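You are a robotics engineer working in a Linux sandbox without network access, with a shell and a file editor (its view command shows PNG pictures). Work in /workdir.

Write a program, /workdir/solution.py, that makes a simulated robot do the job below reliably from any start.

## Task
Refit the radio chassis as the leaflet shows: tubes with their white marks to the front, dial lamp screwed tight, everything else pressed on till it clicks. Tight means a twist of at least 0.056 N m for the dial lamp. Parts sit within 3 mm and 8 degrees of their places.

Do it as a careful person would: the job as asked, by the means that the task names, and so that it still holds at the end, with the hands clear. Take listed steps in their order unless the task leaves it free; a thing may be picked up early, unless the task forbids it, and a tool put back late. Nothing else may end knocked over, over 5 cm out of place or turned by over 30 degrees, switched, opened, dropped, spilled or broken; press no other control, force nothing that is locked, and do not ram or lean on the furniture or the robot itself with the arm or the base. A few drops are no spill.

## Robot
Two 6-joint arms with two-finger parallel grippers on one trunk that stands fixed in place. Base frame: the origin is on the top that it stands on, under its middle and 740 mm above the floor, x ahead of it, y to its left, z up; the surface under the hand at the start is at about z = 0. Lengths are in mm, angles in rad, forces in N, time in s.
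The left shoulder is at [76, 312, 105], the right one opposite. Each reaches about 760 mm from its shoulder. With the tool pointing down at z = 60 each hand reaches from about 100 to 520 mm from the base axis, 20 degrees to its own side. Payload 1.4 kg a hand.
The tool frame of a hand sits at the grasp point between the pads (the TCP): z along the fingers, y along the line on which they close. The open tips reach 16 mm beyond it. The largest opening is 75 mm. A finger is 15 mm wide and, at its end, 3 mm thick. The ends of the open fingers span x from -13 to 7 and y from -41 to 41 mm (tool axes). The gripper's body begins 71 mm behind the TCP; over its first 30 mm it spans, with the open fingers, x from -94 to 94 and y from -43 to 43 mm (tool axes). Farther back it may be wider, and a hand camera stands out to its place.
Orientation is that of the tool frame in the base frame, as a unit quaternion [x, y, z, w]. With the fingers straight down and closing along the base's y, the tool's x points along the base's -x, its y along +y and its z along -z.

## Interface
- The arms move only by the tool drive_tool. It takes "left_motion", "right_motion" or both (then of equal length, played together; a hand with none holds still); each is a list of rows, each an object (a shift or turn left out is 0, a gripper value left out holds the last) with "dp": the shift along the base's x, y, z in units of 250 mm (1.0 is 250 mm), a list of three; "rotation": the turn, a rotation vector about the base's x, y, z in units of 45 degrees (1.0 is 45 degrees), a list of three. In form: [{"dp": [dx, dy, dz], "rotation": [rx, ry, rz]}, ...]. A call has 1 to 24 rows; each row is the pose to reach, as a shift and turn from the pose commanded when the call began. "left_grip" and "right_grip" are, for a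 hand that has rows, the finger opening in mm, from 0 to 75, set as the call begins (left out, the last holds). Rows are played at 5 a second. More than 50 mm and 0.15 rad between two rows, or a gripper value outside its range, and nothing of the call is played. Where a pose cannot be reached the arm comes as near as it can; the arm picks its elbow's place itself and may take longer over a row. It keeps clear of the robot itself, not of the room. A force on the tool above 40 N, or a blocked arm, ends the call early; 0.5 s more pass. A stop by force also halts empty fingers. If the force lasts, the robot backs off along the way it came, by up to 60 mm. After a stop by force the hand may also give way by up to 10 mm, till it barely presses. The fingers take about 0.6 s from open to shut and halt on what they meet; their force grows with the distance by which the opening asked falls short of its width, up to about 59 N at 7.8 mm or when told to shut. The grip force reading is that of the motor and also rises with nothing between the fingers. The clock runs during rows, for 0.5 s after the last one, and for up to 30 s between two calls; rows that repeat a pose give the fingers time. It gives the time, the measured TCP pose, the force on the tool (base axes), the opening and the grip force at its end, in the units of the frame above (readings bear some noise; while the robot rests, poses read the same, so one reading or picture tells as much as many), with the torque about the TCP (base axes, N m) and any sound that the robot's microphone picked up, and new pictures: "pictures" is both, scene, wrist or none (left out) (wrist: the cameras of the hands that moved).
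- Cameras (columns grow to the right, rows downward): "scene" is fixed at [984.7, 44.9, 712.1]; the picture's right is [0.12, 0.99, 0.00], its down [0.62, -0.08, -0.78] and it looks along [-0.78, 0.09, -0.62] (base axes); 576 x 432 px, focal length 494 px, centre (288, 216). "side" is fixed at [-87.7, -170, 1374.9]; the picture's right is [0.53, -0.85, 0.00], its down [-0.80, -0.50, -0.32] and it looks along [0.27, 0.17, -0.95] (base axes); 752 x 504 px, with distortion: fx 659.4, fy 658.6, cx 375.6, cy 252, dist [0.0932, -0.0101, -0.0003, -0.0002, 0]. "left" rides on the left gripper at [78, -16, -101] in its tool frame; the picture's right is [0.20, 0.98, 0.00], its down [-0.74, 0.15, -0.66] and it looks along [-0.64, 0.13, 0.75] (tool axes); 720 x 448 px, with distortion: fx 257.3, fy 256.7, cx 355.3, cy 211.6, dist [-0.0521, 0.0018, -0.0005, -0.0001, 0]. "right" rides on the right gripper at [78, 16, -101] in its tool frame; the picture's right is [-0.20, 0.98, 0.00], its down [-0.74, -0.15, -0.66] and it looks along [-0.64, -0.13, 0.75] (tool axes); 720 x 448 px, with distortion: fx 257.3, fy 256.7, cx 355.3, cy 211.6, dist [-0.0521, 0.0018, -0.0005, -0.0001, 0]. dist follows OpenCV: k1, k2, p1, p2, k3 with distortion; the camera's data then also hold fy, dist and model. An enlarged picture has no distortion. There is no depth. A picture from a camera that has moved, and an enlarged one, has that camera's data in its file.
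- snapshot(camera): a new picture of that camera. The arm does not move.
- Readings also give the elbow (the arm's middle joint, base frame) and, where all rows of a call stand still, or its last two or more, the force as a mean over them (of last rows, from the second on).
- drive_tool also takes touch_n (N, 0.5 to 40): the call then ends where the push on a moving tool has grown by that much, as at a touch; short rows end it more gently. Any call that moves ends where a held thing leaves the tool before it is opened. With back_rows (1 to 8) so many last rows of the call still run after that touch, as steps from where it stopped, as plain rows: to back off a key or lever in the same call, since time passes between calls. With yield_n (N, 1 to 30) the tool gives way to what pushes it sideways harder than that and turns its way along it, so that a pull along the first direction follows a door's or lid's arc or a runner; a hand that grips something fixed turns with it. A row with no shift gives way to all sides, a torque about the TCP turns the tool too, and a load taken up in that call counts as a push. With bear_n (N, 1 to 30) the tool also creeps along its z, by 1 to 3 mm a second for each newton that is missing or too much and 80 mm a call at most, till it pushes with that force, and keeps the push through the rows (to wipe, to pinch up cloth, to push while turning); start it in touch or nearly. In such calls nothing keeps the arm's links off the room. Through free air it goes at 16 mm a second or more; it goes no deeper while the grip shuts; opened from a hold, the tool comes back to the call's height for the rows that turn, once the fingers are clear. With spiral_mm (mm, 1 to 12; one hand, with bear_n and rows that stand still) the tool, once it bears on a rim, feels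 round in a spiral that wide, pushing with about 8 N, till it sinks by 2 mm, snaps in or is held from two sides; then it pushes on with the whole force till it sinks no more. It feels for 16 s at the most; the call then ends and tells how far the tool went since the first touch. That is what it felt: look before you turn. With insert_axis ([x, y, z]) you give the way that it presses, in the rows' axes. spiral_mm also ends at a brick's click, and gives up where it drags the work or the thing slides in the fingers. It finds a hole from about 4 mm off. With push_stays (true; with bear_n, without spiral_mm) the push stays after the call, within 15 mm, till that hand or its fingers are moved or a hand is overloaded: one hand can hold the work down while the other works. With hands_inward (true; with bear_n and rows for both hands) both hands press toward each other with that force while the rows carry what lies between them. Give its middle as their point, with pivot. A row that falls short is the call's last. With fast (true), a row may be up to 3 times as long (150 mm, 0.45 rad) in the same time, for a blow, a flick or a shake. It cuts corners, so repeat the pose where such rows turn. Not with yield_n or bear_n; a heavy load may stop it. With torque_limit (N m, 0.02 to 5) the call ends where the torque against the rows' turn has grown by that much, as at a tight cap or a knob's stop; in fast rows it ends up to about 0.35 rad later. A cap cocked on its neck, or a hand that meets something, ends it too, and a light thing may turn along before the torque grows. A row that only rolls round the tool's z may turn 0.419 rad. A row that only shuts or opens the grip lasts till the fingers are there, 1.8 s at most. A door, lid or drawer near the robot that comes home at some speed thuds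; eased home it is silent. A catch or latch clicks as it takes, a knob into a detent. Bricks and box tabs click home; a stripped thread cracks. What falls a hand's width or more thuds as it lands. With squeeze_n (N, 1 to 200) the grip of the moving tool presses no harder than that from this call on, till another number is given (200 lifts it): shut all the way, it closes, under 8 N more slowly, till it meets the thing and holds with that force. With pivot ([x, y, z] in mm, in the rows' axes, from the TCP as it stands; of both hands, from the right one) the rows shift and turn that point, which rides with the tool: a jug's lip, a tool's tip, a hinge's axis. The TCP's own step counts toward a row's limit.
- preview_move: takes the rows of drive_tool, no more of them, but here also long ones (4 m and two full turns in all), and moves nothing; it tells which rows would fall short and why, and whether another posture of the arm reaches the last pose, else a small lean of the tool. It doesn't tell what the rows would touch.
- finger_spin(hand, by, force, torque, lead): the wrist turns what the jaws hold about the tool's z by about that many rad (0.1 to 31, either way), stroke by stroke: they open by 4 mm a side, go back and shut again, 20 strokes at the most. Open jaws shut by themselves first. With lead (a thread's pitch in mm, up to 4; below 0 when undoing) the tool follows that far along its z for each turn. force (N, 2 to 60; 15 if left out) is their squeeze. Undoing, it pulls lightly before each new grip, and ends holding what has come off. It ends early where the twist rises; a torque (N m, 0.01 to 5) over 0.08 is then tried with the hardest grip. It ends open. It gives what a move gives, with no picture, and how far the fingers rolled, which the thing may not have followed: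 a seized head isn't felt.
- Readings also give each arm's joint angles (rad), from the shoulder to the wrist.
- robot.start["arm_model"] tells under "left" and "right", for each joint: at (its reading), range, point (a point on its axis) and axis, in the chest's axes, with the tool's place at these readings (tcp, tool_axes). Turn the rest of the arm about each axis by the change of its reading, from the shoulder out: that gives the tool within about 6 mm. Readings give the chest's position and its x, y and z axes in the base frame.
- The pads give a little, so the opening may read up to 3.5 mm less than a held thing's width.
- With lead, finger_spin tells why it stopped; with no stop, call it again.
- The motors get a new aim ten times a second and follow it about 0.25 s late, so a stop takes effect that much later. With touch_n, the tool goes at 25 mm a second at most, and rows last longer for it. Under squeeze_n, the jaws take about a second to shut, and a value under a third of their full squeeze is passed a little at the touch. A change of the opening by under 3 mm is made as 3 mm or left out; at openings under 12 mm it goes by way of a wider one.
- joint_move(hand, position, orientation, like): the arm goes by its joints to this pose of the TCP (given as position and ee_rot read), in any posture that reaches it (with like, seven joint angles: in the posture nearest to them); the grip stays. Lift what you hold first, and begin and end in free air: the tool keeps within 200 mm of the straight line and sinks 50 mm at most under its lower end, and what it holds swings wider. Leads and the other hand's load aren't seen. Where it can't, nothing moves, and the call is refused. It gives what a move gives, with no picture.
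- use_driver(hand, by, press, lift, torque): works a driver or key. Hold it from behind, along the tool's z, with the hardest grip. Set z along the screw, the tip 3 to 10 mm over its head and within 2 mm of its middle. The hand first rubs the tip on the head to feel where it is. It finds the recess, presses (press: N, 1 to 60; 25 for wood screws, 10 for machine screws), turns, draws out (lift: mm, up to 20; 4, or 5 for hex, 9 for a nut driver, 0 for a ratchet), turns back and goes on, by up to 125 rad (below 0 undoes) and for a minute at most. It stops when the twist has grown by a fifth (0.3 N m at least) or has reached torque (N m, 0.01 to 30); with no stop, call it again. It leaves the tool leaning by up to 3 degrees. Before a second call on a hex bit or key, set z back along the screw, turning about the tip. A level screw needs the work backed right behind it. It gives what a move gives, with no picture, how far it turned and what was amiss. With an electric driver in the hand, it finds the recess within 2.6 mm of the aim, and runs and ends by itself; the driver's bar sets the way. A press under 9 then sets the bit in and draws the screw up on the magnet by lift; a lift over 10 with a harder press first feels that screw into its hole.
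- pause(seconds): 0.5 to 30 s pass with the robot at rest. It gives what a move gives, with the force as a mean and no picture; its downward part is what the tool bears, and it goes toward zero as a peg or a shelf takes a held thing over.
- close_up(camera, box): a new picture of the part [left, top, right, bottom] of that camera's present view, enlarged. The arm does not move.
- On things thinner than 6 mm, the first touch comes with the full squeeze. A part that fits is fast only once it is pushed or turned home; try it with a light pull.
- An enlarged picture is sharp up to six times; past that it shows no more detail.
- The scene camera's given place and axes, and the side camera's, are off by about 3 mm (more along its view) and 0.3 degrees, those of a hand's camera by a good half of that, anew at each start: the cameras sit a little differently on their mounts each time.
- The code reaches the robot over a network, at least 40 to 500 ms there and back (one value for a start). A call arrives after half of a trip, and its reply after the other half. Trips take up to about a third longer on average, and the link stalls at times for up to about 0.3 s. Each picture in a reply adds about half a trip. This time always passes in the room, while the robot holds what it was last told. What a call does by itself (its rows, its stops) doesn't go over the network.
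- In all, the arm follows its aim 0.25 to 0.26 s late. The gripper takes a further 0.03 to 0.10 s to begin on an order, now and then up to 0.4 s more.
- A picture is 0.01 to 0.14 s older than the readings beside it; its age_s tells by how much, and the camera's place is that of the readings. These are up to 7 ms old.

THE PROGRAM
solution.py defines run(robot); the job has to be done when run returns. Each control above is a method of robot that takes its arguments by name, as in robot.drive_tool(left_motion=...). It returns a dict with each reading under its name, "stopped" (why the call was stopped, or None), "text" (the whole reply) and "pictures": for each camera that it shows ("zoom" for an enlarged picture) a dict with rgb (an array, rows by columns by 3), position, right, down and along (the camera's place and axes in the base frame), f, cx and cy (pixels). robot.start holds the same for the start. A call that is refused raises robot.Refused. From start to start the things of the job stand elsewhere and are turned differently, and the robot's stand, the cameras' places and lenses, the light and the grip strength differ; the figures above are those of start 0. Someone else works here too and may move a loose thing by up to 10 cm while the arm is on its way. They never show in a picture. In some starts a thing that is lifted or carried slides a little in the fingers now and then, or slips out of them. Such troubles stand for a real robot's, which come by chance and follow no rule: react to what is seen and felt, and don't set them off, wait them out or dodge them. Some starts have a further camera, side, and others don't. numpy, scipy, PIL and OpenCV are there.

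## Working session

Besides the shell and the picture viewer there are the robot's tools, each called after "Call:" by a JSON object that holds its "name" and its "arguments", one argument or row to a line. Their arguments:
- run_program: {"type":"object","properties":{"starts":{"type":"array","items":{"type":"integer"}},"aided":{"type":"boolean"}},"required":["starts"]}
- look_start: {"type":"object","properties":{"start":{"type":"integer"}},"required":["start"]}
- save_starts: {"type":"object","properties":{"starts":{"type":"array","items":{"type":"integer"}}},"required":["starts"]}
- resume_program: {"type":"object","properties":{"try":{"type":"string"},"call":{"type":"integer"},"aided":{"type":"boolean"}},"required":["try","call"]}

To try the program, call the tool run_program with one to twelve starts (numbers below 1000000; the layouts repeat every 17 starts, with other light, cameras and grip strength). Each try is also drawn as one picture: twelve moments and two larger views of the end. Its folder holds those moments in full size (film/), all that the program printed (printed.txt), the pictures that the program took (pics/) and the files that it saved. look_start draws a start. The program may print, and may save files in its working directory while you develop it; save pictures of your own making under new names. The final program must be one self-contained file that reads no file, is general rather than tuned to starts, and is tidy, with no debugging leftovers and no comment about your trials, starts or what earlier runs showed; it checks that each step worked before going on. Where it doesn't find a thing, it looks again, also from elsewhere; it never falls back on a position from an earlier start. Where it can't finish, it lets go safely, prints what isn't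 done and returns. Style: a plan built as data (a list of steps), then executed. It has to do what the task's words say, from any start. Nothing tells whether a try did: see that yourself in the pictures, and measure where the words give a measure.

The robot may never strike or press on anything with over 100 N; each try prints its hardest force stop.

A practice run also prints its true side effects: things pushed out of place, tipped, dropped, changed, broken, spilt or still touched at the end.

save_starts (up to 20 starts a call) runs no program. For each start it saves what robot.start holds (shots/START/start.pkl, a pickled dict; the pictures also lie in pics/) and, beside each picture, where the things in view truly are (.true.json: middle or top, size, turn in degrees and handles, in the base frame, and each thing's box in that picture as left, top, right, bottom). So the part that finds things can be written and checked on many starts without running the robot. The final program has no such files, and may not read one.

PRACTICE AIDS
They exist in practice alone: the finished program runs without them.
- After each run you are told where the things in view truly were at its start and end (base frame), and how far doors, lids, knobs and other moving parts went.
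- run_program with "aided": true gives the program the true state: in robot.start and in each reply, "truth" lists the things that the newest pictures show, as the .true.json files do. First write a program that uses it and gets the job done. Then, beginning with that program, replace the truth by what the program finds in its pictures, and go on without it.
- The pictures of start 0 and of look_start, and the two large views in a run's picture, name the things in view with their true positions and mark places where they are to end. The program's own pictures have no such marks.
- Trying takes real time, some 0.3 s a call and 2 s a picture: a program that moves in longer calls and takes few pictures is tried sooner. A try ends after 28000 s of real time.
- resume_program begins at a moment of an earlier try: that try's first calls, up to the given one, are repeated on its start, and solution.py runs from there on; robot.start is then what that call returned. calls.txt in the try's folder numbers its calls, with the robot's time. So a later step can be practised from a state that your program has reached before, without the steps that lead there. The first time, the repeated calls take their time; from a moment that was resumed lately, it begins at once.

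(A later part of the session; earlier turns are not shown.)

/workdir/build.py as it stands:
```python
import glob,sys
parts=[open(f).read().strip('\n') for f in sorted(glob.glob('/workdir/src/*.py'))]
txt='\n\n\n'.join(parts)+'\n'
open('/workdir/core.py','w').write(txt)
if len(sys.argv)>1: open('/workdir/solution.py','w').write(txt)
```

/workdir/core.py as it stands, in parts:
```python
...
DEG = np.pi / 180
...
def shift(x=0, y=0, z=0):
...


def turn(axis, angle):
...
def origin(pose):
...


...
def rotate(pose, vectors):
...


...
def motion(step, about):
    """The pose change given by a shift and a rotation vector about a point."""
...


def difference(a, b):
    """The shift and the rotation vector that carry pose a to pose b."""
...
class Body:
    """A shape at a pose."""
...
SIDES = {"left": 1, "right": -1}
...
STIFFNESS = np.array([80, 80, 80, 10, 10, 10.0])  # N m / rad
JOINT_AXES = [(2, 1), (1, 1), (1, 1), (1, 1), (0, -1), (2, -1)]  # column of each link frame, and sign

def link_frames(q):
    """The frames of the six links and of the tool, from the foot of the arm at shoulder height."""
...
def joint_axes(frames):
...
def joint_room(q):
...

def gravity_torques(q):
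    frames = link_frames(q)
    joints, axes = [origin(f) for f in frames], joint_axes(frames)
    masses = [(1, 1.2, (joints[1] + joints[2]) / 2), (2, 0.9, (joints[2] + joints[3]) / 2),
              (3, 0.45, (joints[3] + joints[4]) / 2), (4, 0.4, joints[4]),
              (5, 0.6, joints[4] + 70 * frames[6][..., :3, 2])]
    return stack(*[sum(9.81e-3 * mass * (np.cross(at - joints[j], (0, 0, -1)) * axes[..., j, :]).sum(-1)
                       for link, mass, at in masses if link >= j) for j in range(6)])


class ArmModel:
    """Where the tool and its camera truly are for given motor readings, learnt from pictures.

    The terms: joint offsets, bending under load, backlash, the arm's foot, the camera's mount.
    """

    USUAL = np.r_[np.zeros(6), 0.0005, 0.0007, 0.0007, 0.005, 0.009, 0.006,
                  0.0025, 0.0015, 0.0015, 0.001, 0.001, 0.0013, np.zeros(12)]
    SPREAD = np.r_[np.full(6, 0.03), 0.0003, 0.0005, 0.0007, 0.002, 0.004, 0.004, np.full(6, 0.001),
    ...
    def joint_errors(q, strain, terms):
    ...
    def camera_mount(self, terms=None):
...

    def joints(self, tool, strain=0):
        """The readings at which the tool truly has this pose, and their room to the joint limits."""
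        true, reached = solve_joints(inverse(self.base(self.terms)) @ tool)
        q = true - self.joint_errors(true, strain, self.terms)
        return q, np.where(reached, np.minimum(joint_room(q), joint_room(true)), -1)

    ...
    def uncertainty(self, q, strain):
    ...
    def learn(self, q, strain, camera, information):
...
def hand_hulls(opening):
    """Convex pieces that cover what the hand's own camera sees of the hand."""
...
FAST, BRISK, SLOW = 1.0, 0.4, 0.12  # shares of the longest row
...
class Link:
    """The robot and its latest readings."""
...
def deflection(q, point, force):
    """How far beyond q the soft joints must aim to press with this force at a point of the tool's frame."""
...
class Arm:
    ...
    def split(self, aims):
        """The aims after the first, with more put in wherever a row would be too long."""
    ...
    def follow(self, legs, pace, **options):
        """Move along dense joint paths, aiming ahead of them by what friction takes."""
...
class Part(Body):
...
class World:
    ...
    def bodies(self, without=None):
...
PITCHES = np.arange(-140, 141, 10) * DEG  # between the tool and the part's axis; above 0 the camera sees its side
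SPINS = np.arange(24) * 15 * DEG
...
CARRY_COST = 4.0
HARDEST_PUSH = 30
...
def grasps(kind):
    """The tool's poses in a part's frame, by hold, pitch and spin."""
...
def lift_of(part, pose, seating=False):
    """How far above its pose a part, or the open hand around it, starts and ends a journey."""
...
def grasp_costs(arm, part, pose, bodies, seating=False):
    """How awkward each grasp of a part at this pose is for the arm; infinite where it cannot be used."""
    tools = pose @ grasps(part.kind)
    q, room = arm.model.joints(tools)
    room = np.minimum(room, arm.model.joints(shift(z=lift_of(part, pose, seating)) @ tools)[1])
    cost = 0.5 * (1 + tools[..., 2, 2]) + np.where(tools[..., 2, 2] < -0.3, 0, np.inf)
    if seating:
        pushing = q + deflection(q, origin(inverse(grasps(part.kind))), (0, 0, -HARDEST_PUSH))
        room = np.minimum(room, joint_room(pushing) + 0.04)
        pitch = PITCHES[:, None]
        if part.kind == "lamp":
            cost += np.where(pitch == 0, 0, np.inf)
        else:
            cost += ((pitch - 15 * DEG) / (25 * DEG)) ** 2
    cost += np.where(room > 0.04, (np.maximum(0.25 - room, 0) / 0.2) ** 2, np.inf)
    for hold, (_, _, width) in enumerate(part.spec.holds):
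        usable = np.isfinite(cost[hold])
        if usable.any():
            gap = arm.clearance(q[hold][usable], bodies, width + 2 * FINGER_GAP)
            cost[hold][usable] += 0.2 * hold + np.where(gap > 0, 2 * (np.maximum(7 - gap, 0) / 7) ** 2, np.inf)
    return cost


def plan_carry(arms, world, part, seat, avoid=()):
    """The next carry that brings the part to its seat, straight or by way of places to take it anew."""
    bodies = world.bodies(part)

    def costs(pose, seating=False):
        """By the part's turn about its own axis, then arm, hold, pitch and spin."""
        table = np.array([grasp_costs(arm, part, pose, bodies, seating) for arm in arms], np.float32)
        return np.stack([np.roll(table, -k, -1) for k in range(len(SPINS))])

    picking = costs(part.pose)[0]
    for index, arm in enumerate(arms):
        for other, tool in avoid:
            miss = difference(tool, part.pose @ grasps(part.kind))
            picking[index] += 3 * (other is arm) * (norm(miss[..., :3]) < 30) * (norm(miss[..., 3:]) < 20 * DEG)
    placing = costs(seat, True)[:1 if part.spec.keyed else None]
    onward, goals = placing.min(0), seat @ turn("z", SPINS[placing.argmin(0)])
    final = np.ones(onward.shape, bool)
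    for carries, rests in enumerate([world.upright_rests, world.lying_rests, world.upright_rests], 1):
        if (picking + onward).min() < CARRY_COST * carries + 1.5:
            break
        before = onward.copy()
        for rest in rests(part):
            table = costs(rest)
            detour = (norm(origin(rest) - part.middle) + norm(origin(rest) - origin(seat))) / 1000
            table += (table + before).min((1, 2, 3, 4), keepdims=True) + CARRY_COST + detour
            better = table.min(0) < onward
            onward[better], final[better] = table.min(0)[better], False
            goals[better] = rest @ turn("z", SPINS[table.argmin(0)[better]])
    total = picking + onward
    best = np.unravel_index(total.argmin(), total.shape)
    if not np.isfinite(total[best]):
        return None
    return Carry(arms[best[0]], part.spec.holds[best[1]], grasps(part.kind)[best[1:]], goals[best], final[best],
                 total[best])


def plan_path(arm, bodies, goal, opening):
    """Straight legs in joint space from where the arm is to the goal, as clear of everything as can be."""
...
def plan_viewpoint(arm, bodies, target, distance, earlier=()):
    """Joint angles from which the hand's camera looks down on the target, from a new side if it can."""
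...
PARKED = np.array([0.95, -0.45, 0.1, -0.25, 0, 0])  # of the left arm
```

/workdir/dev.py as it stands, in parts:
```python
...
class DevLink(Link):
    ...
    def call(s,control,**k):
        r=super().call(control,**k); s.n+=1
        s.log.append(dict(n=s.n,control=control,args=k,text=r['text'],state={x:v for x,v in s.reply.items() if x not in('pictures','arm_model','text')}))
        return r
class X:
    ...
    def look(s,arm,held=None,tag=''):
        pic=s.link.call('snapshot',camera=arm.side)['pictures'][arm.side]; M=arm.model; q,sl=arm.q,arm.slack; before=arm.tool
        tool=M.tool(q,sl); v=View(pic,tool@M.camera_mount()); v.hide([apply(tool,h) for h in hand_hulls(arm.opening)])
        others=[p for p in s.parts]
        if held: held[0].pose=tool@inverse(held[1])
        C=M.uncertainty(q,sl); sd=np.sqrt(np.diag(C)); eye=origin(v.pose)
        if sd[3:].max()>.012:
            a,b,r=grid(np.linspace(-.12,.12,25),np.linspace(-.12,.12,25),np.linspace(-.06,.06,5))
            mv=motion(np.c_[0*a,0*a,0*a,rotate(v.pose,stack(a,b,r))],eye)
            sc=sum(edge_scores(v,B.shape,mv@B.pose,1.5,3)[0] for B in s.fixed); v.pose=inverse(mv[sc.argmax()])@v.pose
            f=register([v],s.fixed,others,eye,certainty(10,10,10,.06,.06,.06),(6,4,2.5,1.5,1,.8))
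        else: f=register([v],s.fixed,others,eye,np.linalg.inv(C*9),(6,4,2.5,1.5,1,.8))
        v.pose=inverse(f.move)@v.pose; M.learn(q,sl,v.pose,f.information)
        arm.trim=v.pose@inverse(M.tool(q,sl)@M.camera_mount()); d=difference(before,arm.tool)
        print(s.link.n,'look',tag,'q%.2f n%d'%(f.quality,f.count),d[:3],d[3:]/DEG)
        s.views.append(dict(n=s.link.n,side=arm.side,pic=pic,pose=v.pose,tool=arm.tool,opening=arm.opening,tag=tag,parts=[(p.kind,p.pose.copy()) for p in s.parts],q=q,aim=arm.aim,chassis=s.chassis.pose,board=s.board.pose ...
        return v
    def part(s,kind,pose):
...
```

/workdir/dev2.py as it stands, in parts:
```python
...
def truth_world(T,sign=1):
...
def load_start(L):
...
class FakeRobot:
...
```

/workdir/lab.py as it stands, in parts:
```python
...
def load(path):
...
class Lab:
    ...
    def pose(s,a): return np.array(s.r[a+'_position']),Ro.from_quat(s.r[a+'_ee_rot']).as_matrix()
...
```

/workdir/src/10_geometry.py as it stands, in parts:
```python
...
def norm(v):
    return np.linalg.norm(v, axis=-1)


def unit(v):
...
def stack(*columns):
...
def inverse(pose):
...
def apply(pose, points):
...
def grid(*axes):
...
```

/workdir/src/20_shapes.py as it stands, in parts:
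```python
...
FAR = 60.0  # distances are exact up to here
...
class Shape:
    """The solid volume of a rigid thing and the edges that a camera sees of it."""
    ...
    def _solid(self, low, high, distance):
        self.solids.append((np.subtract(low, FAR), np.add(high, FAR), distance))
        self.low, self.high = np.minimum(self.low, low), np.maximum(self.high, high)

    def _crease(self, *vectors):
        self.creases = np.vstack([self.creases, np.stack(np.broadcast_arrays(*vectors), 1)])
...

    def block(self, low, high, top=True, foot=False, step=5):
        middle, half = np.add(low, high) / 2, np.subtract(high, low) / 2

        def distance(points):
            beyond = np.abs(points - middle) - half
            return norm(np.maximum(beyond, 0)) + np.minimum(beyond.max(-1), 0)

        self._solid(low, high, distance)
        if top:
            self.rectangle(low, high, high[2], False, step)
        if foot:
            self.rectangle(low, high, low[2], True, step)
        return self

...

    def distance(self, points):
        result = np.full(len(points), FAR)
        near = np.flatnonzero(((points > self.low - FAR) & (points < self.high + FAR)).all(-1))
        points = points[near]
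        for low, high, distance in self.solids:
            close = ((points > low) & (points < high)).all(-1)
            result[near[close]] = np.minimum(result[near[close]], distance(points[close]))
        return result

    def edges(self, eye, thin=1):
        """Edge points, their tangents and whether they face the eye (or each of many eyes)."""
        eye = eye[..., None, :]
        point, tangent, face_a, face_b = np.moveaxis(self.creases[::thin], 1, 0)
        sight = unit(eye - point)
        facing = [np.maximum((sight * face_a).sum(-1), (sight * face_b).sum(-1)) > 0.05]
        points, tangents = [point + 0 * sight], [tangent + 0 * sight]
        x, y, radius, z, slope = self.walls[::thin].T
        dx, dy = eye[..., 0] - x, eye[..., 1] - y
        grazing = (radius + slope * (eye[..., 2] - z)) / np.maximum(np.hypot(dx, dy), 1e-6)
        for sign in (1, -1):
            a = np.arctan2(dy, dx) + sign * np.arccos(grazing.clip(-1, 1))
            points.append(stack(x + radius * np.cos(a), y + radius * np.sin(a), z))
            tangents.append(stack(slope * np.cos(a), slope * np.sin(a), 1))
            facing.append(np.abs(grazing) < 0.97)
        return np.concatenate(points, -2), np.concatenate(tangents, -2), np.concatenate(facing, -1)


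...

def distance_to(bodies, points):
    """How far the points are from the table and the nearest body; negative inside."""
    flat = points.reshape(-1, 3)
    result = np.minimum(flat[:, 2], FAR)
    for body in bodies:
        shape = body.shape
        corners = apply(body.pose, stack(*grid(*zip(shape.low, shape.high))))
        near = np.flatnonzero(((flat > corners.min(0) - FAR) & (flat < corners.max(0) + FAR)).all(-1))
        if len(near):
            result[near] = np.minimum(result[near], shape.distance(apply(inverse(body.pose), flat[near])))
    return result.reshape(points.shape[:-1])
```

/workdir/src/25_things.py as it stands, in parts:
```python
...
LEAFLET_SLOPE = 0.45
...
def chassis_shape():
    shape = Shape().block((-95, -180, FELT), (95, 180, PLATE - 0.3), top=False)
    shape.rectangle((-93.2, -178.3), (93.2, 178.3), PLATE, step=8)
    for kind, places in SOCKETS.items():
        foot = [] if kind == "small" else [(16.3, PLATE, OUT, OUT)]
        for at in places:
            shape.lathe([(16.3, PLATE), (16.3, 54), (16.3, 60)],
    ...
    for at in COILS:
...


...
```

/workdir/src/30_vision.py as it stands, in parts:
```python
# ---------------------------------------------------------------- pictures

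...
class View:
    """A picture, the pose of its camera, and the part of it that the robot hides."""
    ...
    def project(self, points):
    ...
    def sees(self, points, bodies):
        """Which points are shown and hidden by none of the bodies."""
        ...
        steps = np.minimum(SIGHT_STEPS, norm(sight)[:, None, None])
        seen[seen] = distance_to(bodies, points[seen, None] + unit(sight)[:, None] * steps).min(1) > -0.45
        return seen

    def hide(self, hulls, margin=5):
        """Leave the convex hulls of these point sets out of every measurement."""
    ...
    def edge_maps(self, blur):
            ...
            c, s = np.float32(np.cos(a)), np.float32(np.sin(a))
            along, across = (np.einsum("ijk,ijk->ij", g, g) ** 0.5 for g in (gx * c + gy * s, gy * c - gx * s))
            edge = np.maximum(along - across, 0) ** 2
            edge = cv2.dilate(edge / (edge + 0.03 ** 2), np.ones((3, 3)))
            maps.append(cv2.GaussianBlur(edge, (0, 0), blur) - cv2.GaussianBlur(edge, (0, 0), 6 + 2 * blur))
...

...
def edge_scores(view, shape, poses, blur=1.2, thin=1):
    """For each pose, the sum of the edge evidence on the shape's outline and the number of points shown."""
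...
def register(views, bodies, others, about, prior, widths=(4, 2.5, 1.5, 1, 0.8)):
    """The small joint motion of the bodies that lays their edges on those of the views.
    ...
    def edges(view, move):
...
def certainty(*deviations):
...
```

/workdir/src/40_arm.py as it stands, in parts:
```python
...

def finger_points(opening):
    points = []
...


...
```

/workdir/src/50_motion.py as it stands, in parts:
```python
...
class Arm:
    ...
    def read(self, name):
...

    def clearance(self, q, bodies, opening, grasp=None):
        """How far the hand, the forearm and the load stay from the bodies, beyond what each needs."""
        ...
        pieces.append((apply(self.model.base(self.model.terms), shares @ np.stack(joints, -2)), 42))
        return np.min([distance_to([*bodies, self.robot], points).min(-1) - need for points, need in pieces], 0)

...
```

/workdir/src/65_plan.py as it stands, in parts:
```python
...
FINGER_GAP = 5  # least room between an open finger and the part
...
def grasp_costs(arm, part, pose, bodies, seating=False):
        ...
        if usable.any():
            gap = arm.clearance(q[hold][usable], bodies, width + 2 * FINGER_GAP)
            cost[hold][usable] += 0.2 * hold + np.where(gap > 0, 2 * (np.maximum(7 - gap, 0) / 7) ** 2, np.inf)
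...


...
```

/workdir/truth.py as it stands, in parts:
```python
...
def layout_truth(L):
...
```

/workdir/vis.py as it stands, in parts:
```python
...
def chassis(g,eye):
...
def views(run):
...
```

```bash
cd /workdir && ls runs/011_start13/pics | head -8; ls runs/011_start13; python3 - <<'EOF'
p='/workdir/src/20_shapes.py'; s=open(p).read()
old=s[s.index("    def distance(self, points):"):s.index("    def edges(self")]
new='''    def distance(self, points, reach):
        result = np.full(len(points), float(reach))
        lowest, highest = points.min(0), points.max(0)
        for low, high, distance in self.solids:
            if (lowest < high + reach).all() and (highest > low - reach).all():
                near = within(points, low - reach, high + reach)
                result[near] = np.minimum(result[near], distance(points[near]))
        return result

'''
s=s.replace(old,new)
s=s.replace("self.solids.append((np.subtract(low, FAR), np.add(high, FAR), distance))","self.solids.append((np.array(low), np.array(high), distance))")
old=s[s.index("def distance_to"):]
new='''def within(points, low, high):
    """The indices of the points inside a box."""
    index = np.flatnonzero(points[:, 2] < high[2])
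    for axis in (1, 0, 2):
        column = points[index, axis]
        index = index[(column > low[axis]) & (column < high[axis])]
    return index


def distance_to(bodies, points, reach=FAR):
    """How far the points are from the table and the nearest body, up to reach; negative inside."""
    flat = points.reshape(-1, 3)
    result = np.minimum(flat[:, 2], reach)
    for body in bodies:
        corners = apply(body.pose, body.shape.corners)
        near = within(flat, corners.min(0) - reach, corners.max(0) + reach)
        if len(near):
            result[near] = np.minimum(result[near], body.shape.distance(apply(inverse(body.pose), flat[near]), reach))
    return result.reshape(points.shape[:-1])
'''
s=s.replace(old,new)
s=s.replace("""        self.low, self.high = np.minimum(self.low, low), np.maximum(self.high, high)
""","""        self.low, self.high = np.minimum(self.low, low), np.maximum(self.high, high)
        self.corners = stack(*grid(*zip(self.low, self.high)))
""")
open(p,'w').write(s)
p='/workdir/src/30_vision.py'; s=open(p).read()
s=s.replace("unit(sight)[:, None] * steps).min(1)","unit(sight)[:, None] * steps, 1).min(1)")
open(p,'w').write(s)
p='/workdir/src/50_motion.py'; s=open(p).read()
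s=s.replace("def clearance(self, q, bodies, opening, grasp=None):","def clearance(self, q, bodies, opening, grasp=None, enough=17):")
s=s.replace("""        return np.min([distance_to([*bodies, self.robot], points).min(-1) - need for points, need in pieces], 0)""",
"""        return np.min([distance_to([*bodies, self.robot], points, need + enough).min(-1) - need
                       for points, need in pieces], 0)""")
open(p,'w').write(s)
p='/workdir/src/65_plan.py'; s=open(p).read()
s=s.replace("width + 2 * FINGER_GAP)","width + 2 * FINGER_GAP, enough=7)")
open(p,'w').write(s)
p='/workdir/src/40_arm.py'; s=open(p).read()
s=s.replace("def finger_points(opening):","@lru_cache(16)\ndef finger_points(opening):")
open(p,'w').write(s)
p='/workdir/src/25_things.py'; s=open(p).read()
s=s.replace("""    shape = Shape()
    for z in np.arange(0, 265, 10):
        shape.block((z * LEAFLET_SLOPE, -210, z), (193, 210, z + 10), top=False)
""","""    shape = Shape().block((0, -210, 0), (193, 210, 265), top=False, slope=LEAFLET_SLOPE)
""")
open(p,'w').write(s)
p='/workdir/src/20_shapes.py'; s=open(p).read()
s=s.replace("""    def block(self, low, high, top=True, foot=False, step=5):
""","""    def block(self, low, high, top=True, foot=False, step=5, slope=0):
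        \"\"\"A box whose front may slope back.\"\"\"
""").replace("""            return norm(np.maximum(beyond, 0)) + np.minimum(beyond.max(-1), 0)
""","""            if slope:
                front = (points[:, 2] * slope + low[0] - points[:, 0]) / np.hypot(1, slope)
                beyond[:, 0] = np.maximum(beyond[:, 0], front)
            return norm(np.maximum(beyond, 0)) + np.minimum(beyond.max(-1), 0)
""")
open(p,'w').write(s)
p='/workdir/src/10_geometry.py'; s=open(p).read()
s=s.replace("    return np.linalg.norm(v, axis=-1)","    return np.sqrt(np.einsum(\"...i,...i->...\", v, v))")
open(p,'w').write(s)
p='/workdir/src/30_vision.py'; s=open(p).read()
s=s.replace("""            along, across = (np.einsum("ijk,ijk->ij", g, g) ** 0.5 for g in (gx * c + gy * s, gy * c - gx * s))
            edge = np.maximum(along - across, 0) ** 2
""","""            edge = np.maximum(norm(gx * c + gy * s) - norm(gy * c - gx * s), 0) ** 2
""")
open(p,'w').write(s)
EOF
python3 build.py && export OMP_NUM_THREADS=1 OPENBLAS_NUM_THREADS=1 && python3 -m cProfile -s tottime t20.py 1 13 | head -50
```

```text
000_left.json
000_left.png
000_right.json
000_right.png
000_scene.json
000_scene.png
000_side.json
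000_side.png
calls.txt
film
film.png
log.pkl
pics
printed.txt
solution.py
=== L 13
lamp   0.1s left  h25 pitch   -0 -> SEAT [340. 115.  55.] lean 0 cost 0.5  q [  2.  -2.  34. -32.   0.   2.] | [ -26.   12.    9.  -21.    0. -101.]
black  0.2s left  h48 pitch   10 -> SEAT [328. 170.  49.] lean 0 cost 0.1  q [ 17.   7.  21. -26.  10. 102.] | [-27.   6.  13. -28.   5.  32.]
black  0.1s left  h48 pitch   30 -> SEAT [410. -68.  49.] lean 0 cost 0.5  q [ 16.   5.  24. -26.  30.  97.] | [-43.  42. -37. -28.  22.  43.]
small  0.2s left  h54 pitch   20 -> SEAT [344. -95.  49.] lean 0 cost 0.1  q [ -2.  16.   8. -31.  19.  72.] | [-54.  42. -39. -24.   2.   6.]
small  0.1s left  h54 pitch   20 -> SEAT [410.  42.  49.] lean 0 cost 0.1  q [  8.  15.   9. -35.  18.  61.] | [-35.  29. -19. -27.  13.  38.]
large  0.1s left  h70 pitch   20 -> SEAT [410. 102.  49.] lean 0 cost 0.1  q [ 16.  13.   9. -42.   6.  15.] | [-31.  21. -10. -29. -10. -29.]
cover  12.2s right h50 pitch  -60 -> rest [ 410. -360.    9.] lean 0 cost 5.7  q [ -0.  27.   2. -28.  29.  92.] | [-38.  30.  20. -37. -59.  74.]
cover  12.3s right h42 pitch   20 -> SEAT [410. -14.  49.] lean 0 cost 0.2  q [-12.  16.  10. -34. -19. -71.] | [ 38.  32. -20. -31.  -7. -20.]
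cover (58, -152) NO PLAN [ 482. -262.   24.]
shield 5.5s right h72 pitch  -70 -> rest [ 410. -360.    9.] lean 0 cost 6.5  q [ 12.  23.   7. -48.  -2.  54.] | [-39.  34.  18. -29. -68.  65.]
shield 5.5s right h58 pitch   20 -> SEAT [344. -95.  49.] lean 0 cost 0.2  q [ -7.  17.   5. -26.  20.  82.] | [ 36.   8.   9. -37.   2.   6.]
shield 6.2s right h72 pitch  110 -> rest [ 151. -418.   20.] lean 90 cost 7.8  q [-31.  -2.  38. -45.   3.  18.] | [-74. -27.  57. -32.  20.  83.]
shield 6.3s right h58 pitch   50 -> SEAT [410.  42.  49.] lean 0 cost 2.7  q [-116.   12.   46.  -27.  -25.   34.] | [ 44.  14.  13. -79.  -1.  -1.]
knob   0.4s right h12 pitch   20 -> SEAT [282.  95.  62.] lean 0 cost 1.3  q [ 14.   8.  26. -32. -20. -98.] | [ 62.  34. -22. -27.  15.  46.]
knob   0.3s right h12 pitch   10 -> SEAT [282.  25.  62.] lean 0 cost 1.2  q [-21.  -1.  42. -29.  -9. -13.] | [ 55.  27. -11. -25.   4.  25.]
knob   0.1s right h12 pitch   -0 -> SEAT [282. -45.  62.] lean 0 cost 1.0  q [ 17. -28.  59. -31.   0.  33.] | [ 56.  13.   8. -22.   0. -94.]
         19999267 function calls (19982889 primitive calls) in 36.401 seconds

   Ordered by: internal time

   ncalls  tottime  percall  cumtime  percall filename:lineno(function)
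   156682    5.779    0.000    7.351    0.000 core.py:235(within)
   632729    4.476    0.000    4.476    0.000 {method 'reduce' of 'numpy.ufunc' objects}
    70368    2.368    0.000    2.632    0.000 core.py:39(turn)
   105306    1.902    0.000    4.898    0.000 numeric.py:1556(cross)
    10113    1.514    0.000    4.233    0.000 core.py:542(link_frames)
   136838    1.411    0.000    7.820    0.000 core.py:590(<genexpr>)
     7346    1.277    0.000   16.132    0.002 core.py:244(distance_to)
   751476    1.267    0.000    1.984    0.000 numeric.py:1420(normalize_axis_tuple)
   148513    1.086    0.000    1.312    0.000 core.py:63(rotate)
     2862    1.039    0.000    2.006    0.001 core.py:564(solve_joints)
   156682    0.927    0.000    0.927    0.000 {method 'nonzero' of 'numpy.ndarray' objects}
    24835    0.868    0.000    5.753    0.000 core.py:201(distance)
   367242    0.867    0.000    3.195    0.000 numeric.py:1482(moveaxis)
   148513    0.859    0.000    2.219    0.000 core.py:67(apply)
    97729    0.675    0.000    0.756    0.000 shape_base.py:380(stack)
    26735    0.519    0.000    0.980    0.000 core.py:175(distance)
     1416    0.441    0.000   34.554    0.024 core.py:959(grasp_costs)
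       48    0.342    0.007    0.342    0.007 {built-in method scipy.ndimage._nd_image.euclidean_feature_transform}
   353464    0.306    0.000    0.306    0.000 {method 'astype' of 'numpy.ndarray' objects}
    60579    0.294    0.000    0.428    0.000 _methods.py:98(_clip)
     7664    0.287    0.000    0.644    0.000 core.py:71(motion)
   151045    0.272    0.000    0.360    0.000 _twodim_base_impl.py:176(eye)
2751418/2750102    0.271    0.000    0.271    0.000 {built-in method builtins.len}
     5263    0.260    0.000   12.012    0.002 core.py:584(gravity_torques)
  1502952    0.246    0.000    0.368    0.000 numeric.py:1469(<genexpr>)
    89174    0.236    0.000    1.369    0.000 core.py:28(stack)
     5263    0.215    0.000   12.227    0.002 core.py:613(joint_errors)
    80673    0.211    0.000    1.567    0.000 core.py:32(shift)
```

```bash
cd /workdir && python3 - <<'EOF'
p='/workdir/src/40_arm.py'; s=open(p).read()
old=s[s.index("def gravity_torques(q):"):s.index("class ArmModel:")]
new='''def gravity_torques(q):
    frames = link_frames(q)
    joints, axes = np.stack([origin(f) for f in frames[:6]], -2), joint_axes(frames)
    middles = np.stack([joints[..., 1:3, :].mean(-2), joints[..., 2:4, :].mean(-2), joints[..., 3:5, :].mean(-2),
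                        joints[..., 4, :], joints[..., 4, :] + 70 * frames[6][..., :3, 2]], -2)
    borne = np.triu(np.ones((6, 5)), -1) * LINK_MASSES * 9.81e-3
    moment = borne @ middles - borne.sum(1)[:, None] * joints
    return moment[..., 0] * axes[..., 1] - moment[..., 1] * axes[..., 0]


'''
s=s.replace(old,new).replace("JOINT_AXES = ","LINK_MASSES = np.array([1.2, 0.9, 0.45, 0.4, 0.6])  # kg, from the upper arm to the hand\nJOINT_AXES = ")
open(p,'w').write(s)
p='/workdir/src/65_plan.py'; s=open(p).read()
old=s[s.index("    tools = pose @ grasps(part.kind)\n"):s.index("def plan_carry")]
new='''    tools = pose @ grasps(part.kind)
    costs = np.full(tools.shape[:3], np.inf)
    index = np.argwhere(tools[..., 2, 2] < -0.3)
    q, room = arm.model.joints(shift(z=[[0], [lift_of(part, pose, seating)]]) @ tools[tuple(index.T)], rough=True)
    q, room, pitch = q[0], room.min(0), PITCHES[index[:, 1]]
    cost = 0.5 * (1 + tools[tuple(index.T)][:, 2, 2]) + 0.2 * index[:, 0]
    if seating:
        tips = origin(inverse(grasps(part.kind)[tuple(index.T)]))
        room = np.minimum(room, joint_room(q + deflection(q, tips, (0, 0, -HARDEST_PUSH))) + 0.04)
        cost += np.where(pitch, np.inf, 0) if part.kind == "lamp" else ((pitch - 15 * DEG) / (25 * DEG)) ** 2
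    cost += np.where(room > 0.04, (np.maximum(0.25 - room, 0) / 0.2) ** 2, np.inf)
    for hold, (_, _, width) in enumerate(part.spec.holds):
        usable = np.isfinite(cost) & (index[:, 0] == hold)
        if usable.any():
            gap = arm.clearance(q[usable], bodies, width + 2 * FINGER_GAP, enough=7)
            tight = np.where(gap > 0, 2 * (np.maximum(7 - gap, 0) / 7) ** 2, np.inf)
            costs[tuple(index[usable].T)] = cost[usable] + tight
    return costs


'''
s=s.replace(old,new)
old=s[s.index("    for carries, rests in enumerate("):s.index("    total = picking + onward")]
new='''    for carries, rests in enumerate([world.upright_rests, world.lying_rests, world.upright_rests], 1):
        if np.isinf(picking).all() or (picking + onward).min() < CARRY_COST * carries + 2:
            break
        before, rests = onward.copy(), rests(part)
        detours = [(norm(origin(rest) - part.middle) + norm(origin(rest) - origin(seat))) / 1000 for rest in rests]
        for tried, i in enumerate(np.argsort(detours)):
            table = costs(rests[i])
            table += (table + before).min((1, 2, 3, 4), keepdims=True) + CARRY_COST + detours[i]
            better = table.min(0) < onward
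            onward[better], final[better] = table.min(0)[better], False
            goals[better] = rests[i] @ turn("z", SPINS[table.argmin(0)[better]])
            if (picking + onward).min() < CARRY_COST * carries + 1 + 0.1 * tried:
                break
'''
s=s.replace(old,new)
open(p,'w').write(s)
p='/workdir/src/40_arm.py'; s=open(p).read()
s=s.replace('''    def joints(self, tool, strain=0):''','''    def joints(self, tool, strain=0, rough=False):''')
s=s.replace("        q = true - self.joint_errors(true, strain, self.terms)","        q = true - self.joint_errors(true, strain, self.terms)")
s=s.replace("def joints(self, tool, strain=0, rough=False):","def joints(self, tool, strain=0):")
open(p,'w').write(s)
p='/workdir/src/65_plan.py'; s=open(p).read()
s=s.replace(", rough=True","")
open(p,'w').write(s)
EOF
cp core.py /tmp/core_old.py; python3 build.py && export OMP_NUM_THREADS=1 OPENBLAS_NUM_THREADS=1 && python3 -c "
import sys; sys.path.insert(0,'/tmp')
import core,core_old,numpy as np
q=np.random.rand(3,6); print(abs(core.gravity_torques(q)-core_old.gravity_torques(q)).max())" && time python3 t20.py 1 13 8 15 12 | cut -c1-170
```

```text
8.881784197001252e-16
=== L 13
lamp   0.0s left  h25 pitch   -0 -> SEAT [340. 115.  55.] lean 0 cost 0.5  q [  2.  -2.  34. -32.   0.   2.] | [ -26.   12.    9.  -21.    0. -101.]
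black  0.1s left  h48 pitch   10 -> SEAT [328. 170.  49.] lean 0 cost 0.1  q [ 17.   7.  21. -26.  10. 102.] | [-27.   6.  13. -28.   5.  32.]
black  0.1s left  h48 pitch   30 -> SEAT [410. -68.  49.] lean 0 cost 0.5  q [ 16.   5.  24. -26.  30.  97.] | [-43.  42. -37. -28.  22.  43.]
small  0.1s left  h54 pitch   20 -> SEAT [344. -95.  49.] lean 0 cost 0.1  q [ -2.  16.   8. -31.  19.  72.] | [-54.  42. -39. -24.   2.   6.]
small  0.1s left  h54 pitch   20 -> SEAT [410.  42.  49.] lean 0 cost 0.1  q [  8.  15.   9. -35.  18.  61.] | [-35.  29. -19. -27.  13.  38.]
large  0.0s left  h70 pitch   20 -> SEAT [410. 102.  49.] lean 0 cost 0.1  q [ 16.  13.   9. -42.   6.  15.] | [-31.  21. -10. -29. -10. -29.]
cover  0.4s right h50 pitch  -60 -> rest [ 410. -360.    9.] lean 0 cost 5.7  q [ -0.  27.   2. -28.  29.  92.] | [-38.  30.  20. -37. -59.  74.]
cover  0.4s right h42 pitch   20 -> SEAT [410. -14.  49.] lean 0 cost 0.2  q [-12.  16.  10. -34. -19. -71.] | [ 38.  32. -20. -31.  -7. -20.]
cover (58, -152) NO PLAN [ 482. -262.   24.]
shield 1.0s right h72 pitch  -70 -> rest [ 410. -360.    9.] lean 0 cost 6.5  q [ 12.  23.   7. -48.  -2.  54.] | [-39.  34.  18. -29. -68.  65.]
shield 1.1s right h58 pitch   20 -> SEAT [344. -95.  49.] lean 0 cost 0.2  q [ -7.  17.   5. -26.  20.  82.] | [ 36.   8.   9. -37.   2.   6.]
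shield 1.8s right h72 pitch   90 -> rest [ 307. -214.   29.] lean 90 cost 9.1  q [-34.  17.  20. -27.  -3.  14.] | [ -6. -12.  46. -35.   0. 107.]
shield 1.8s right h72 pitch   60 -> SEAT [410.  42.  49.] lean 0 cost 4.0  q [-29.  -7.  53. -43. -30.  83.] | [ 44.   9.  24. -94.  -1.  -0.]
knob   0.3s right h12 pitch   20 -> SEAT [282.  95.  62.] lean 0 cost 1.3  q [ 14.   8.  26. -32. -20. -98.] | [ 62.  34. -22. -27.  15.  46.]
knob   0.2s right h12 pitch   10 -> SEAT [282.  25.  62.] lean 0 cost 1.2  q [-21.  -1.  42. -29.  -9. -13.] | [ 55.  27. -11. -25.   4.  25.]
knob   0.1s right h12 pitch   -0 -> SEAT [282. -45.  62.] lean 0 cost 1.0  q [ 17. -28.  59. -31.   0.  33.] | [ 56.  13.   8. -22.   0. -94.]
=== L 8
lamp   0.1s left  h25 pitch   -0 -> SEAT [340.  15.  55.] lean 0 cost 0.9  q [-25.   2.  30. -32.   0.   5.] | [-39.  26. -11. -16.   0. -99.]
black  0.1s left  h48 pitch   10 -> SEAT [328.  70.  49.] lean 0 cost 0.1  q [ -3.   3.  25. -27.  10.  97.] | [-42.  18.  -2. -26.   5.  33.]
black  0.1s left  h48 pitch   40 -> SEAT [ 410. -168.   49.] lean 0 cost 1.2  q [ -2. -14.  46. -62.  29.  40.] | [-52.  47. -39. -48.   5.   6.]
small  0.1s left  h54 pitch   40 -> SEAT [ 344. -195.   49.] lean 0 cost 1.2  q [-12.   6.  26. -62.  29.  41.] | [-62.  43. -35. -48. -11. -13.]
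small  0.1s left  h54 pitch   30 -> SEAT [410. -58.  49.] lean 0 cost 0.5  q [-14.   6.  23. -55. -17. -31.] | [-50.  41. -36. -26. -22. -45.]
large  0.0s left  h70 pitch   20 -> SEAT [410.   2.  49.] lean 0 cost 0.1  q [  2.  12.  10. -36.  15.  45.] | [-40.  34. -30. -25.   2.   4.]
cover  3.8s right h50 pitch  -90 -> rest [ 323. -464.   27.] lean 90 cost 8.1  q [ -6.  33.  -8. -26.   1.  61.] | [-31.  11.  23. -35.  -0.  82.]
cover  3.8s right h50 pitch   50 -> SEAT [ 410. -114.   49.] lean 0 cost 3.1  q [  3.  29.  16. -26.  36. -58.] | [ 37.  -1.  31. -74.  28.  26.]
cover  1.8s right h50 pitch   90 -> rest [ 347. -406.   27.] lean 90 cost 9.6  q [-38.  35.  -7. -17. -10. -48.] | [-38.  13.  21. -34.  -0.  75.]
cover  1.9s right h42 pitch   50 -> SEAT [ 410. -222.   49.] lean 0 cost 2.6  q [-52.  32.  11. -22. -34.  53.] | [ -2.  -0.  29. -59. -43. -50.]
shield 0.1s right h58 pitch   50 -> SEAT [ 344. -195.   49.] lean 0 cost 2.4  q [ 66.   9.  46. -28.  30. -43.] | [ 30. -25.  48. -70.  23.  20.]
shield 0.0s right h58 pitch   60 -> SEAT [410. -58.  49.] lean 0 cost 5.2  q [   3.   51.  -27.  -37.   28. -114.] | [ 47.   4.  30. -85.  39.  28.]
knob   0.3s right h12 pitch   20 -> SEAT [282.  -5.  62.] lean 0 cost 0.9  q [-62. -36.  65. -42. -14.  72.] | [ 54.  13.   9. -41.   8.  23.]
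knob   0.2s right h12 pitch   10 -> SEAT [282. -75.  62.] lean 0 cost 1.0  q [  3.  -8.  42. -45.  -1.  -5.] | [ 43.  10.  12. -25.  10.  73.]
knob   0.1s right h12 pitch   10 -> SEAT [ 282. -145.   62.] lean 0 cost 1.0  q [-65. -24.  56. -42.   4.  25.] | [ 35.   0.  22. -33.   1.   5.]
=== L 15
lamp   0.0s left  h25 pitch   -0 -> SEAT [340. 315.  55.] lean 0 cost 0.4  q [ 46.  16.  13. -30.   0.   1.] | [ -6.  -0.  22. -22.   0.  99.]
black  0.1s left  h48 pitch   10 -> SEAT [328. 370.  49.] lean 0 cost 0.1  q [ 39.  22.   2. -33.   5.  29.] | [ 14.   1.  18. -30.   2.  14.]
black  0.0s left  h48 pitch   20 -> SEAT [410. 132.  49.] lean 0 cost 0.1  q [ 49.  29.  -9. -27.  19.  73.] | [-27.  17.  -0. -36.  -9. -25.]
small  0.1s left  h54 pitch   10 -> SEAT [344. 105.  49.] lean 0 cost 0.1  q [ 24.  28.  -8. -28.   6.  39.] | [-33.  16.  -0. -25.  -5. -33.]
small  0.0s left  h54 pitch   20 -> SEAT [410. 242.  49.] lean 0 cost 0.2  q [ 35.  27.  -6. -39.  10.  28.] | [ -9.   9.   9. -39.   2.   5.]
large  0.0s left  h70 pitch   20 -> SEAT [410. 302.  49.] lean 0 cost 0.1  q [ 41.  37. -27. -27.  13.  40.] | [  0.   8.   7. -35.   0.   0.]
cover  0.3s right h50 pitch   50 -> SEAT [410. 186.  49.] lean 0 cost 5.3  q [ -5.  17.  35. -68. -39. 114.] | [ 59.  43. -29. -61.  22.  20.]
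cover  0.1s right h42 pitch   50 -> SEAT [410.  78.  49.] lean 0 cost 2.6  q [  8.  28.  18. -33. -38.  69.] | [ 44.  21.   7. -79. -12. -10.]
shield 2.2s left  h58 pitch  -60 -> rest [ 290. -120.    9.] lean 0 cost 5.8  q [-41.  41. -11. -75.  13.  -7.] | [-82.  39.   4. -57. -59. 106.]
shield 2.2s left  h58 pitch   20 -> SEAT [344. 105.  49.] lean 0 cost 0.2  q [-60.  42. -31. -26.  14.  43.] | [-35.   6.  10. -38.  -2.  -4.]
shield 2.1s right h72 pitch  110 -> rest [363. -79.  29.] lean 90 cost 10.6  q [ 36.  40. -21. -34. -15. -45.] | [ 28.  23.   6. -27.  20.  96.]
shield 2.4s right h58 pitch   50 -> rest [410.   0.   9.] lean 0 cost 5.7  q [  5.  36.   5. -27. -38.  68.] | [ 50.  19.  14. -71.  36.  38.]
shield 2.5s left  h58 pitch   20 -> SEAT [410. 242.  49.] lean 0 cost 0.9  q [-42.  36. -22. -30. -13. -40.] | [ -8.  10.   6. -33.  12.  36.]
knob   0.2s left  h12 pitch   10 -> SEAT [282. 295.  62.] lean 0 cost 1.0  q [-84.  43. -23. -31.   2.  10.] | [ -4. -11.  32. -28.   8.  56.]
knob   0.2s left  h12 pitch   10 -> SEAT [282. 225.  62.] lean 0 cost 1.0  q [-58.  28.  -1. -38.   1.   3.] | [-22.  -8.  30. -26.   9.  68.]
knob   0.1s left  h12 pitch   10 -> SEAT [282. 155.  62.] lean 0 cost 1.1  q [-69.  51. -40. -22.   0.   0.] | [-31.  -1.  24. -28.  -9. -60.]
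=== L 12
lamp   0.0s left  h25 pitch   -0 -> SEAT [290. 265.  55.] lean 0 cost 0.4  q [ 46.   1.  30. -32.   0.   1.] | [ -5.   1.  21. -22.   0. -20.]
black  0.1s left  h48 pitch   10 -> SEAT [278. 320.  49.] lean 0 cost 0.1  q [ 38.   7.  21. -37.   5.  27.] | [  5. -11.  30. -29.   1.   5.]
black  0.0s left  h48 pitch   20 -> SEAT [360.  82.  49.] lean 0 cost 0.1  q [ 50.  13.  13. -32.  19.  74.] | [-37.  14.   4. -35. -12. -36.]
small  0.1s left  h54 pitch   10 -> SEAT [294.  55.  49.] lean 0 cost 0.1  q [ 29.  19.   4. -25.  10.  84.] | [-47.  15.   1. -26.   5.  27.]
small  0.0s left  h54 pitch   10 -> SEAT [360. 192.  49.] lean 0 cost 0.1  q [ 20.  13.  12. -34.   6.  35.] | [-19.  10.   7. -27.  -3. -19.]
large  0.0s left  h70 pitch   10 -> SEAT [360. 252.  49.] lean 0 cost 0.1  q [ 39.  28. -12. -26.   4.  23.] | [ -8.   7.   7. -24.  -4. -23.]
cover  1.5s left  h42 pitch  -50 -> rest [110.  60.   0.] lean 0 cost 4.9  q [-78. -26.  63. -78. -14.   6.] | [-119.   -4.   62.  -60.  -50.   92.]
cover  1.6s left  h42 pitch   20 -> SEAT [360. 136.  49.] lean 0 cost 0.1  q [-82.  -7.  38. -40. -18. -66.] | [-27.   9.  11. -34.  15.  47.]
cover  1.4s right h50 pitch  -90 -> rest [364. -63.  27.] lean 90 cost 7.4  q [ 31.  25.   4. -30.   0.  98.] | [ 38.  26.   3. -29.  -0.  16.]
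cover  1.5s left  h50 pitch   50 -> SEAT [360.  28.  49.] lean 0 cost 2.9  q [-74.  49. -19. -25. -40.  81.] | [-51.   0.  29. -75. -27. -25.]
shield 0.5s left  h58 pitch   70 -> SEAT [294.  55.  49.] lean 0 cost 5.4  q [-88.  36.  -5. -23. -24.  32.] | [-71.   6.  28. -44. -70. -80.]
shield 1.5s right h58 pitch   90 -> rest [318. -34.  29.] lean 90 cost 7.3  q [ 18.  13.  21. -35.  -0.   5.] | [ 30.  18.  14. -33.   0.  98.]
shield 1.5s right h58 pitch   50 -> SEAT [360. 192.  49.] lean 0 cost 2.7  q [ 14.  27.  19. -39. -40.  78.] | [ 61.  35. -16. -68.  13.  11.]
knob   0.2s left  h12 pitch   10 -> SEAT [232. 245.  62.] lean 0 cost 1.0  q [-58.  31.  -6. -36.  -1.  -7.] | [-17. -20.  39. -29.  -3. -16.]
knob   0.2s left  h12 pitch   -0 -> SEAT [232. 175.  62.] lean 0 cost 1.0  q [ -85.   38.  -14.  -25.    0. -101.] | [-42.  -5.  28. -24.   0.  33.]
knob   0.1s right h12 pitch   10 -> SEAT [232. 105.  62.] lean 0 cost 1.2  q [ 28. -18.  50. -42.   4.  23.] | [ 67.  39. -31. -19.   1.   7.]
real	0m30.475s
user	0m30.033s
sys	0m0.238s
```

```bash
cd /workdir && cat > src/70_sight.py <<'EOF'
# ---------------------------------------------------------------- looking


class Eyes:
    """Takes pictures with the hands' cameras and keeps the arms and the world in step with them."""

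    def __init__(self, link, world):
        self.link, self.world = link, world

    def look(self, arm):
        picture = self.link.call("snapshot", camera=arm.side)["pictures"][arm.side]
        q, strain, model, world = arm.q, arm.strain, arm.model, self.world
        tool = model.tool(q, strain)
        view = View(picture, tool @ model.camera_mount())
        view.hide([apply(tool, hull) for hull in hand_hulls(arm.opening)], 3)
        doubt, eye, marks = model.uncertainty(q, strain), origin(view.pose), [world.board, world.chassis]
        others = [*world.parts, world.leaflet, arm.robot]
        prior = np.linalg.inv(9 * doubt)
        if np.diag(doubt)[3:].max() > 0.012 ** 2:
            turns = stack(*grid(np.linspace(-0.13, 0.13, 27), np.linspace(-0.13, 0.13, 27), np.linspace(-0.06, 0.06, 5)))
            moves = motion(np.c_[0 * turns, rotate(view.pose, turns)], eye)
            scores = sum(edge_scores(view, mark.shape, moves @ mark.pose, 1.5, 3)[0] for mark in marks)
            view.pose, prior = inverse(moves[scores.argmax()]) @ view.pose, certainty(10, 10, 10, 0.06, 0.06, 0.06)
        fit = register([view], marks, others, eye, prior, (6, 4, 2.5, 1.5, 1, 0.8))
        view.fit = fit
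        if fit.quality > 0.45 and fit.count > 40:
            view.pose = inverse(fit.move) @ view.pose
            model.learn(q, strain, view.pose, fit.information)
        else:
            view.pose = tool @ model.camera_mount()
        arm.trim = view.pose @ inverse(model.tool(q, strain) @ model.camera_mount())
        if arm.load:
            arm.load.pose = arm.tool @ inverse(arm.grasp)
        return view

    def refit(self, part, views, prior):
        fit = register(views, [part], self.world.bodies(part), part.middle, prior, (3, 2, 1.5, 1, 0.8))
        part.pose = fit.move @ part.pose
        return fit
EOF
cat > src/80_job.py <<'EOF'
# ---------------------------------------------------------------- handling the parts


class Job:
    def __init__(self, link, world):
        self.link, self.world = link, world
        self.arms = [Arm(link, side) for side in SIDES]
        self.eyes = Eyes(link, world)
        self.unseen = [Body(Shape().block((0, -900, 0), (900, 900, 125)), np.eye(4))]

    def obstacles(self, arm):
        return self.world.bodies(arm.load) + self.unseen

    def swing(self, arm, q, opening=None):
        legs = plan_path(arm, self.obstacles(arm), q, arm.opening if opening is None else opening)
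        arm.follow(legs, FAST, grip=opening)

    def park(self, arm):
        rest = PARKED * (SIDES[arm.side], 1, 1, 1, 1, 1)
        if np.abs(arm.q - rest).max() > 0.1:
            self.swing(arm, rest)

    def travel(self, arm, q, opening=None):
        for other in self.arms:
            if other is not arm:
                self.park(other)
        self.swing(arm, q, opening)

    def view_of(self, arm, target, distance, earlier=()):
        q, _ = plan_viewpoint(arm, self.obstacles(arm), target, distance, earlier)
        if q is not None:
            self.travel(arm, q, 75)
            return self.eyes.look(arm)
EOF
cat > dev3.py <<'EOF'
"online helpers"
from dev2 import *
import os
cv2.setNumThreads(1)
class DevLink(Link):
    def __init__(s,robot): super().__init__(robot); s.n=0; s.log=[]; s.known=set()
    def call(s,control,**k):
        r=super().call(control,**k); s.n+=1
        extra=[l for l in r['text'].split('\n') if l.strip() and not any(l.startswith(p) for p in('left_','right_','chest','clock','taken','left joints','right joints'))]
        if extra: print('   [%d t%.0f %s]'%(s.n,r['clock'],control),' | '.join(extra)[:500])
        s.log.append(dict(n=s.n,control=control,args=k,text=r['text'],state={x:v for x,v in r.items() if x not in('pictures','arm_model','text')}))
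        return r
class DevEyes(Eyes):
    def __init__(s,*a): super().__init__(*a); s.entries=[]
    def look(s,arm):
        before=arm.tool; v=super().look(arm); d=difference(before,arm.tool); w=s.world
        print(s.link.n,'t%.0f look'%s.link.readings['clock'],arm.side,'q%.2f n%d'%(v.fit.quality,v.fit.count),d[:3].round(1),(d[3:]/DEG).round(1))
        pic=s.link.readings['pictures'][arm.side]
        s.entries.append(dict(n=s.link.n,side=arm.side,pic={**pic,'rgb':cv2.imencode('.png',pic['rgb'])[1]},pose=v.pose,tool=arm.tool,opening=arm.opening,parts=[(p.kind,p.pose.copy()) for p in w.parts],load=w.parts.index(arm.load) if arm.load else None,q=arm.q,aim=arm.aim,chassis=w.chassis.pose,board=w.board.pose,leaflet=w.leaflet.pose,truth=s.link.readings.get('truth'),quality=v.fit.quality))
        with open('views.pkl','ab') as f: pickle.dump(s.entries.pop(),f)
        return v
def entries(run):
    out=[]
    with open(run+'/views.pkl','rb') as f:
        while True:
            try: out.append(pickle.load(f))
            except EOFError: return out
def review(e):
    v=View({**e['pic'],'rgb':cv2.imdecode(e['pic']['rgb'],1)},e['pose']); v.hide([apply(e['tool'],h) for h in hand_hulls(e['opening'])],3); return v
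def reworld(e):
    w=World(e['board'],e['chassis'],e['leaflet']); w.parts=[Part(k,p) for k,p in e['parts']]; return w
def start_no(): return int(os.getcwd().split('start')[-1])
def draw(view,bodies,others=(),k=1,col=(0,255,0),im=None):
    if im is None: im=cv2.resize(view.rgb[...,::-1],None,fx=k,fy=k,interpolation=cv2.INTER_CUBIC)
    for b in bodies:
        P,T,f=b.shape.edges(origin(inverse(b.pose)@view.pose)); P=apply(b.pose,P[f]); P=P[view.sees(P,[*bodies,*others])]
        for u in view.project(P): cv2.circle(im,tuple(((u+.5)*k*16-8).astype(int)),14,col,-1,cv2.LINE_AA,4)
    return im
def crop(im,view,pt,half,k=1):
    u=(view.project(np.array(pt,float))+.5)*k
    return cv2.warpAffine(im,np.array([[1,0,half-u[0]],[0,1,half-u[1]]],float),(2*half,2*half))
from mont import mont
def aided_job(robot):
    link=DevLink(robot); w=truth_world(layout_truth(start_no()%17)); job=Job(link,w); job.eyes=DevEyes(link,w); return job
SURVEY={'left':[(0,100,49),(0,-20,49),(20,330,30),(-20,300,30),(-190,150,0),(170,200,0)],'right':[(0,-100,49),(0,-150,30),(0,-320,9),(-170,-300,0),(170,-330,0),(-190,-80,0),(170,-60,0)]}
def survey(job,sides=('left','right')):
    eyes=[]
    for arm in job.arms:
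        if arm.side not in sides: continue
        for t in SURVEY[arm.side]:
            t=apply(job.world.board.pose,np.array(t,float)); v=job.view_of(arm,t,290,eyes)
            if v is None: print('no viewpoint',arm.side,t)
            else: eyes.append(origin(v.pose))
    job.unseen=[]
EOF
cat > t21.py <<'EOF'
from dev3 import *
for L in (13,8,15):
    w=truth_world(layout_truth(L)); link=Link(FakeRobot(load_start(L))); job=Job(link,w); eyes=[]
    for arm in job.arms:
        print(origin(arm.model.tool(PARKED*(SIDES[arm.side],1,1,1,1,1))))
        t0=time.time(); legs=plan_path(arm,job.obstacles(arm),PARKED*(SIDES[arm.side],1,1,1,1,1),75); print([len(l) for l in legs],time.time()-t0)
        for t in SURVEY[arm.side]:
            t=apply(w.board.pose,np.array(t,float)); t0=time.time(); q,c=plan_viewpoint(arm,job.obstacles(arm),t,290,eyes)
            if q is None: print('none',t); continue
            eye=origin(arm.model.tool(q)@arm.model.camera_mount()); eyes.append(eye)
            legs=plan_path(arm,job.obstacles(arm),q,75)
            print(arm.side,t,'eye',eye.round(),'el %.0f'%(np.arcsin(unit(eye-t)[2])/DEG),(q/DEG).round(),'%.2f %.2fs'%(c,time.time()-t0),[len(l) for l in legs])
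EOF
python3 build.py && python3 t21.py
```

```text
[183.9  473.27 257.57]
[75] 0.012477397918701172
none [340. 130.  49.]
none [340.  10.  49.]
none [360. 360.  30.]
none [320. 330.  30.]
none [150. 180.   0.]
none [510. 230.   0.]
[ 183.9  -473.27  257.57]
[78] 0.010213136672973633
none [340. -70.  49.]
none [ 340. -120.   30.]
none [ 340. -290.    9.]
none [ 170. -270.    0.]
none [ 510. -300.    0.]
none [150. -50.   0.]
none [510. -30.   0.]
[183.9  473.27 257.57]
[76] 0.011964559555053711
none [340.  30.  49.]
none [340. -90.  49.]
none [360. 260.  30.]
none [320. 230.  30.]
none [150.  80.   0.]
none [510. 130.   0.]
[ 183.9  -473.27  257.57]
[78] 0.010571956634521484
none [ 340. -170.   49.]
none [ 340. -220.   30.]
none [ 340. -390.    9.]
none [ 170. -370.    0.]
none [ 510. -400.    0.]
none [ 150. -150.    0.]
none [ 510. -130.    0.]
[183.9  473.27 257.57]
[47] 0.009515523910522461
none [340. 330.  49.]
none [340. 210.  49.]
none [360. 560.  30.]
none [320. 530.  30.]
none [150. 380.   0.]
none [510. 430.   0.]
[ 183.9  -473.27  257.57]
[78] 0.01056671142578125
none [340. 130.  49.]
none [340.  80.  30.]
none [340. -90.   9.]
none [170. -70.   0.]
none [ 510. -100.    0.]
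none [150. 150.   0.]
none [510. 170.   0.]
```

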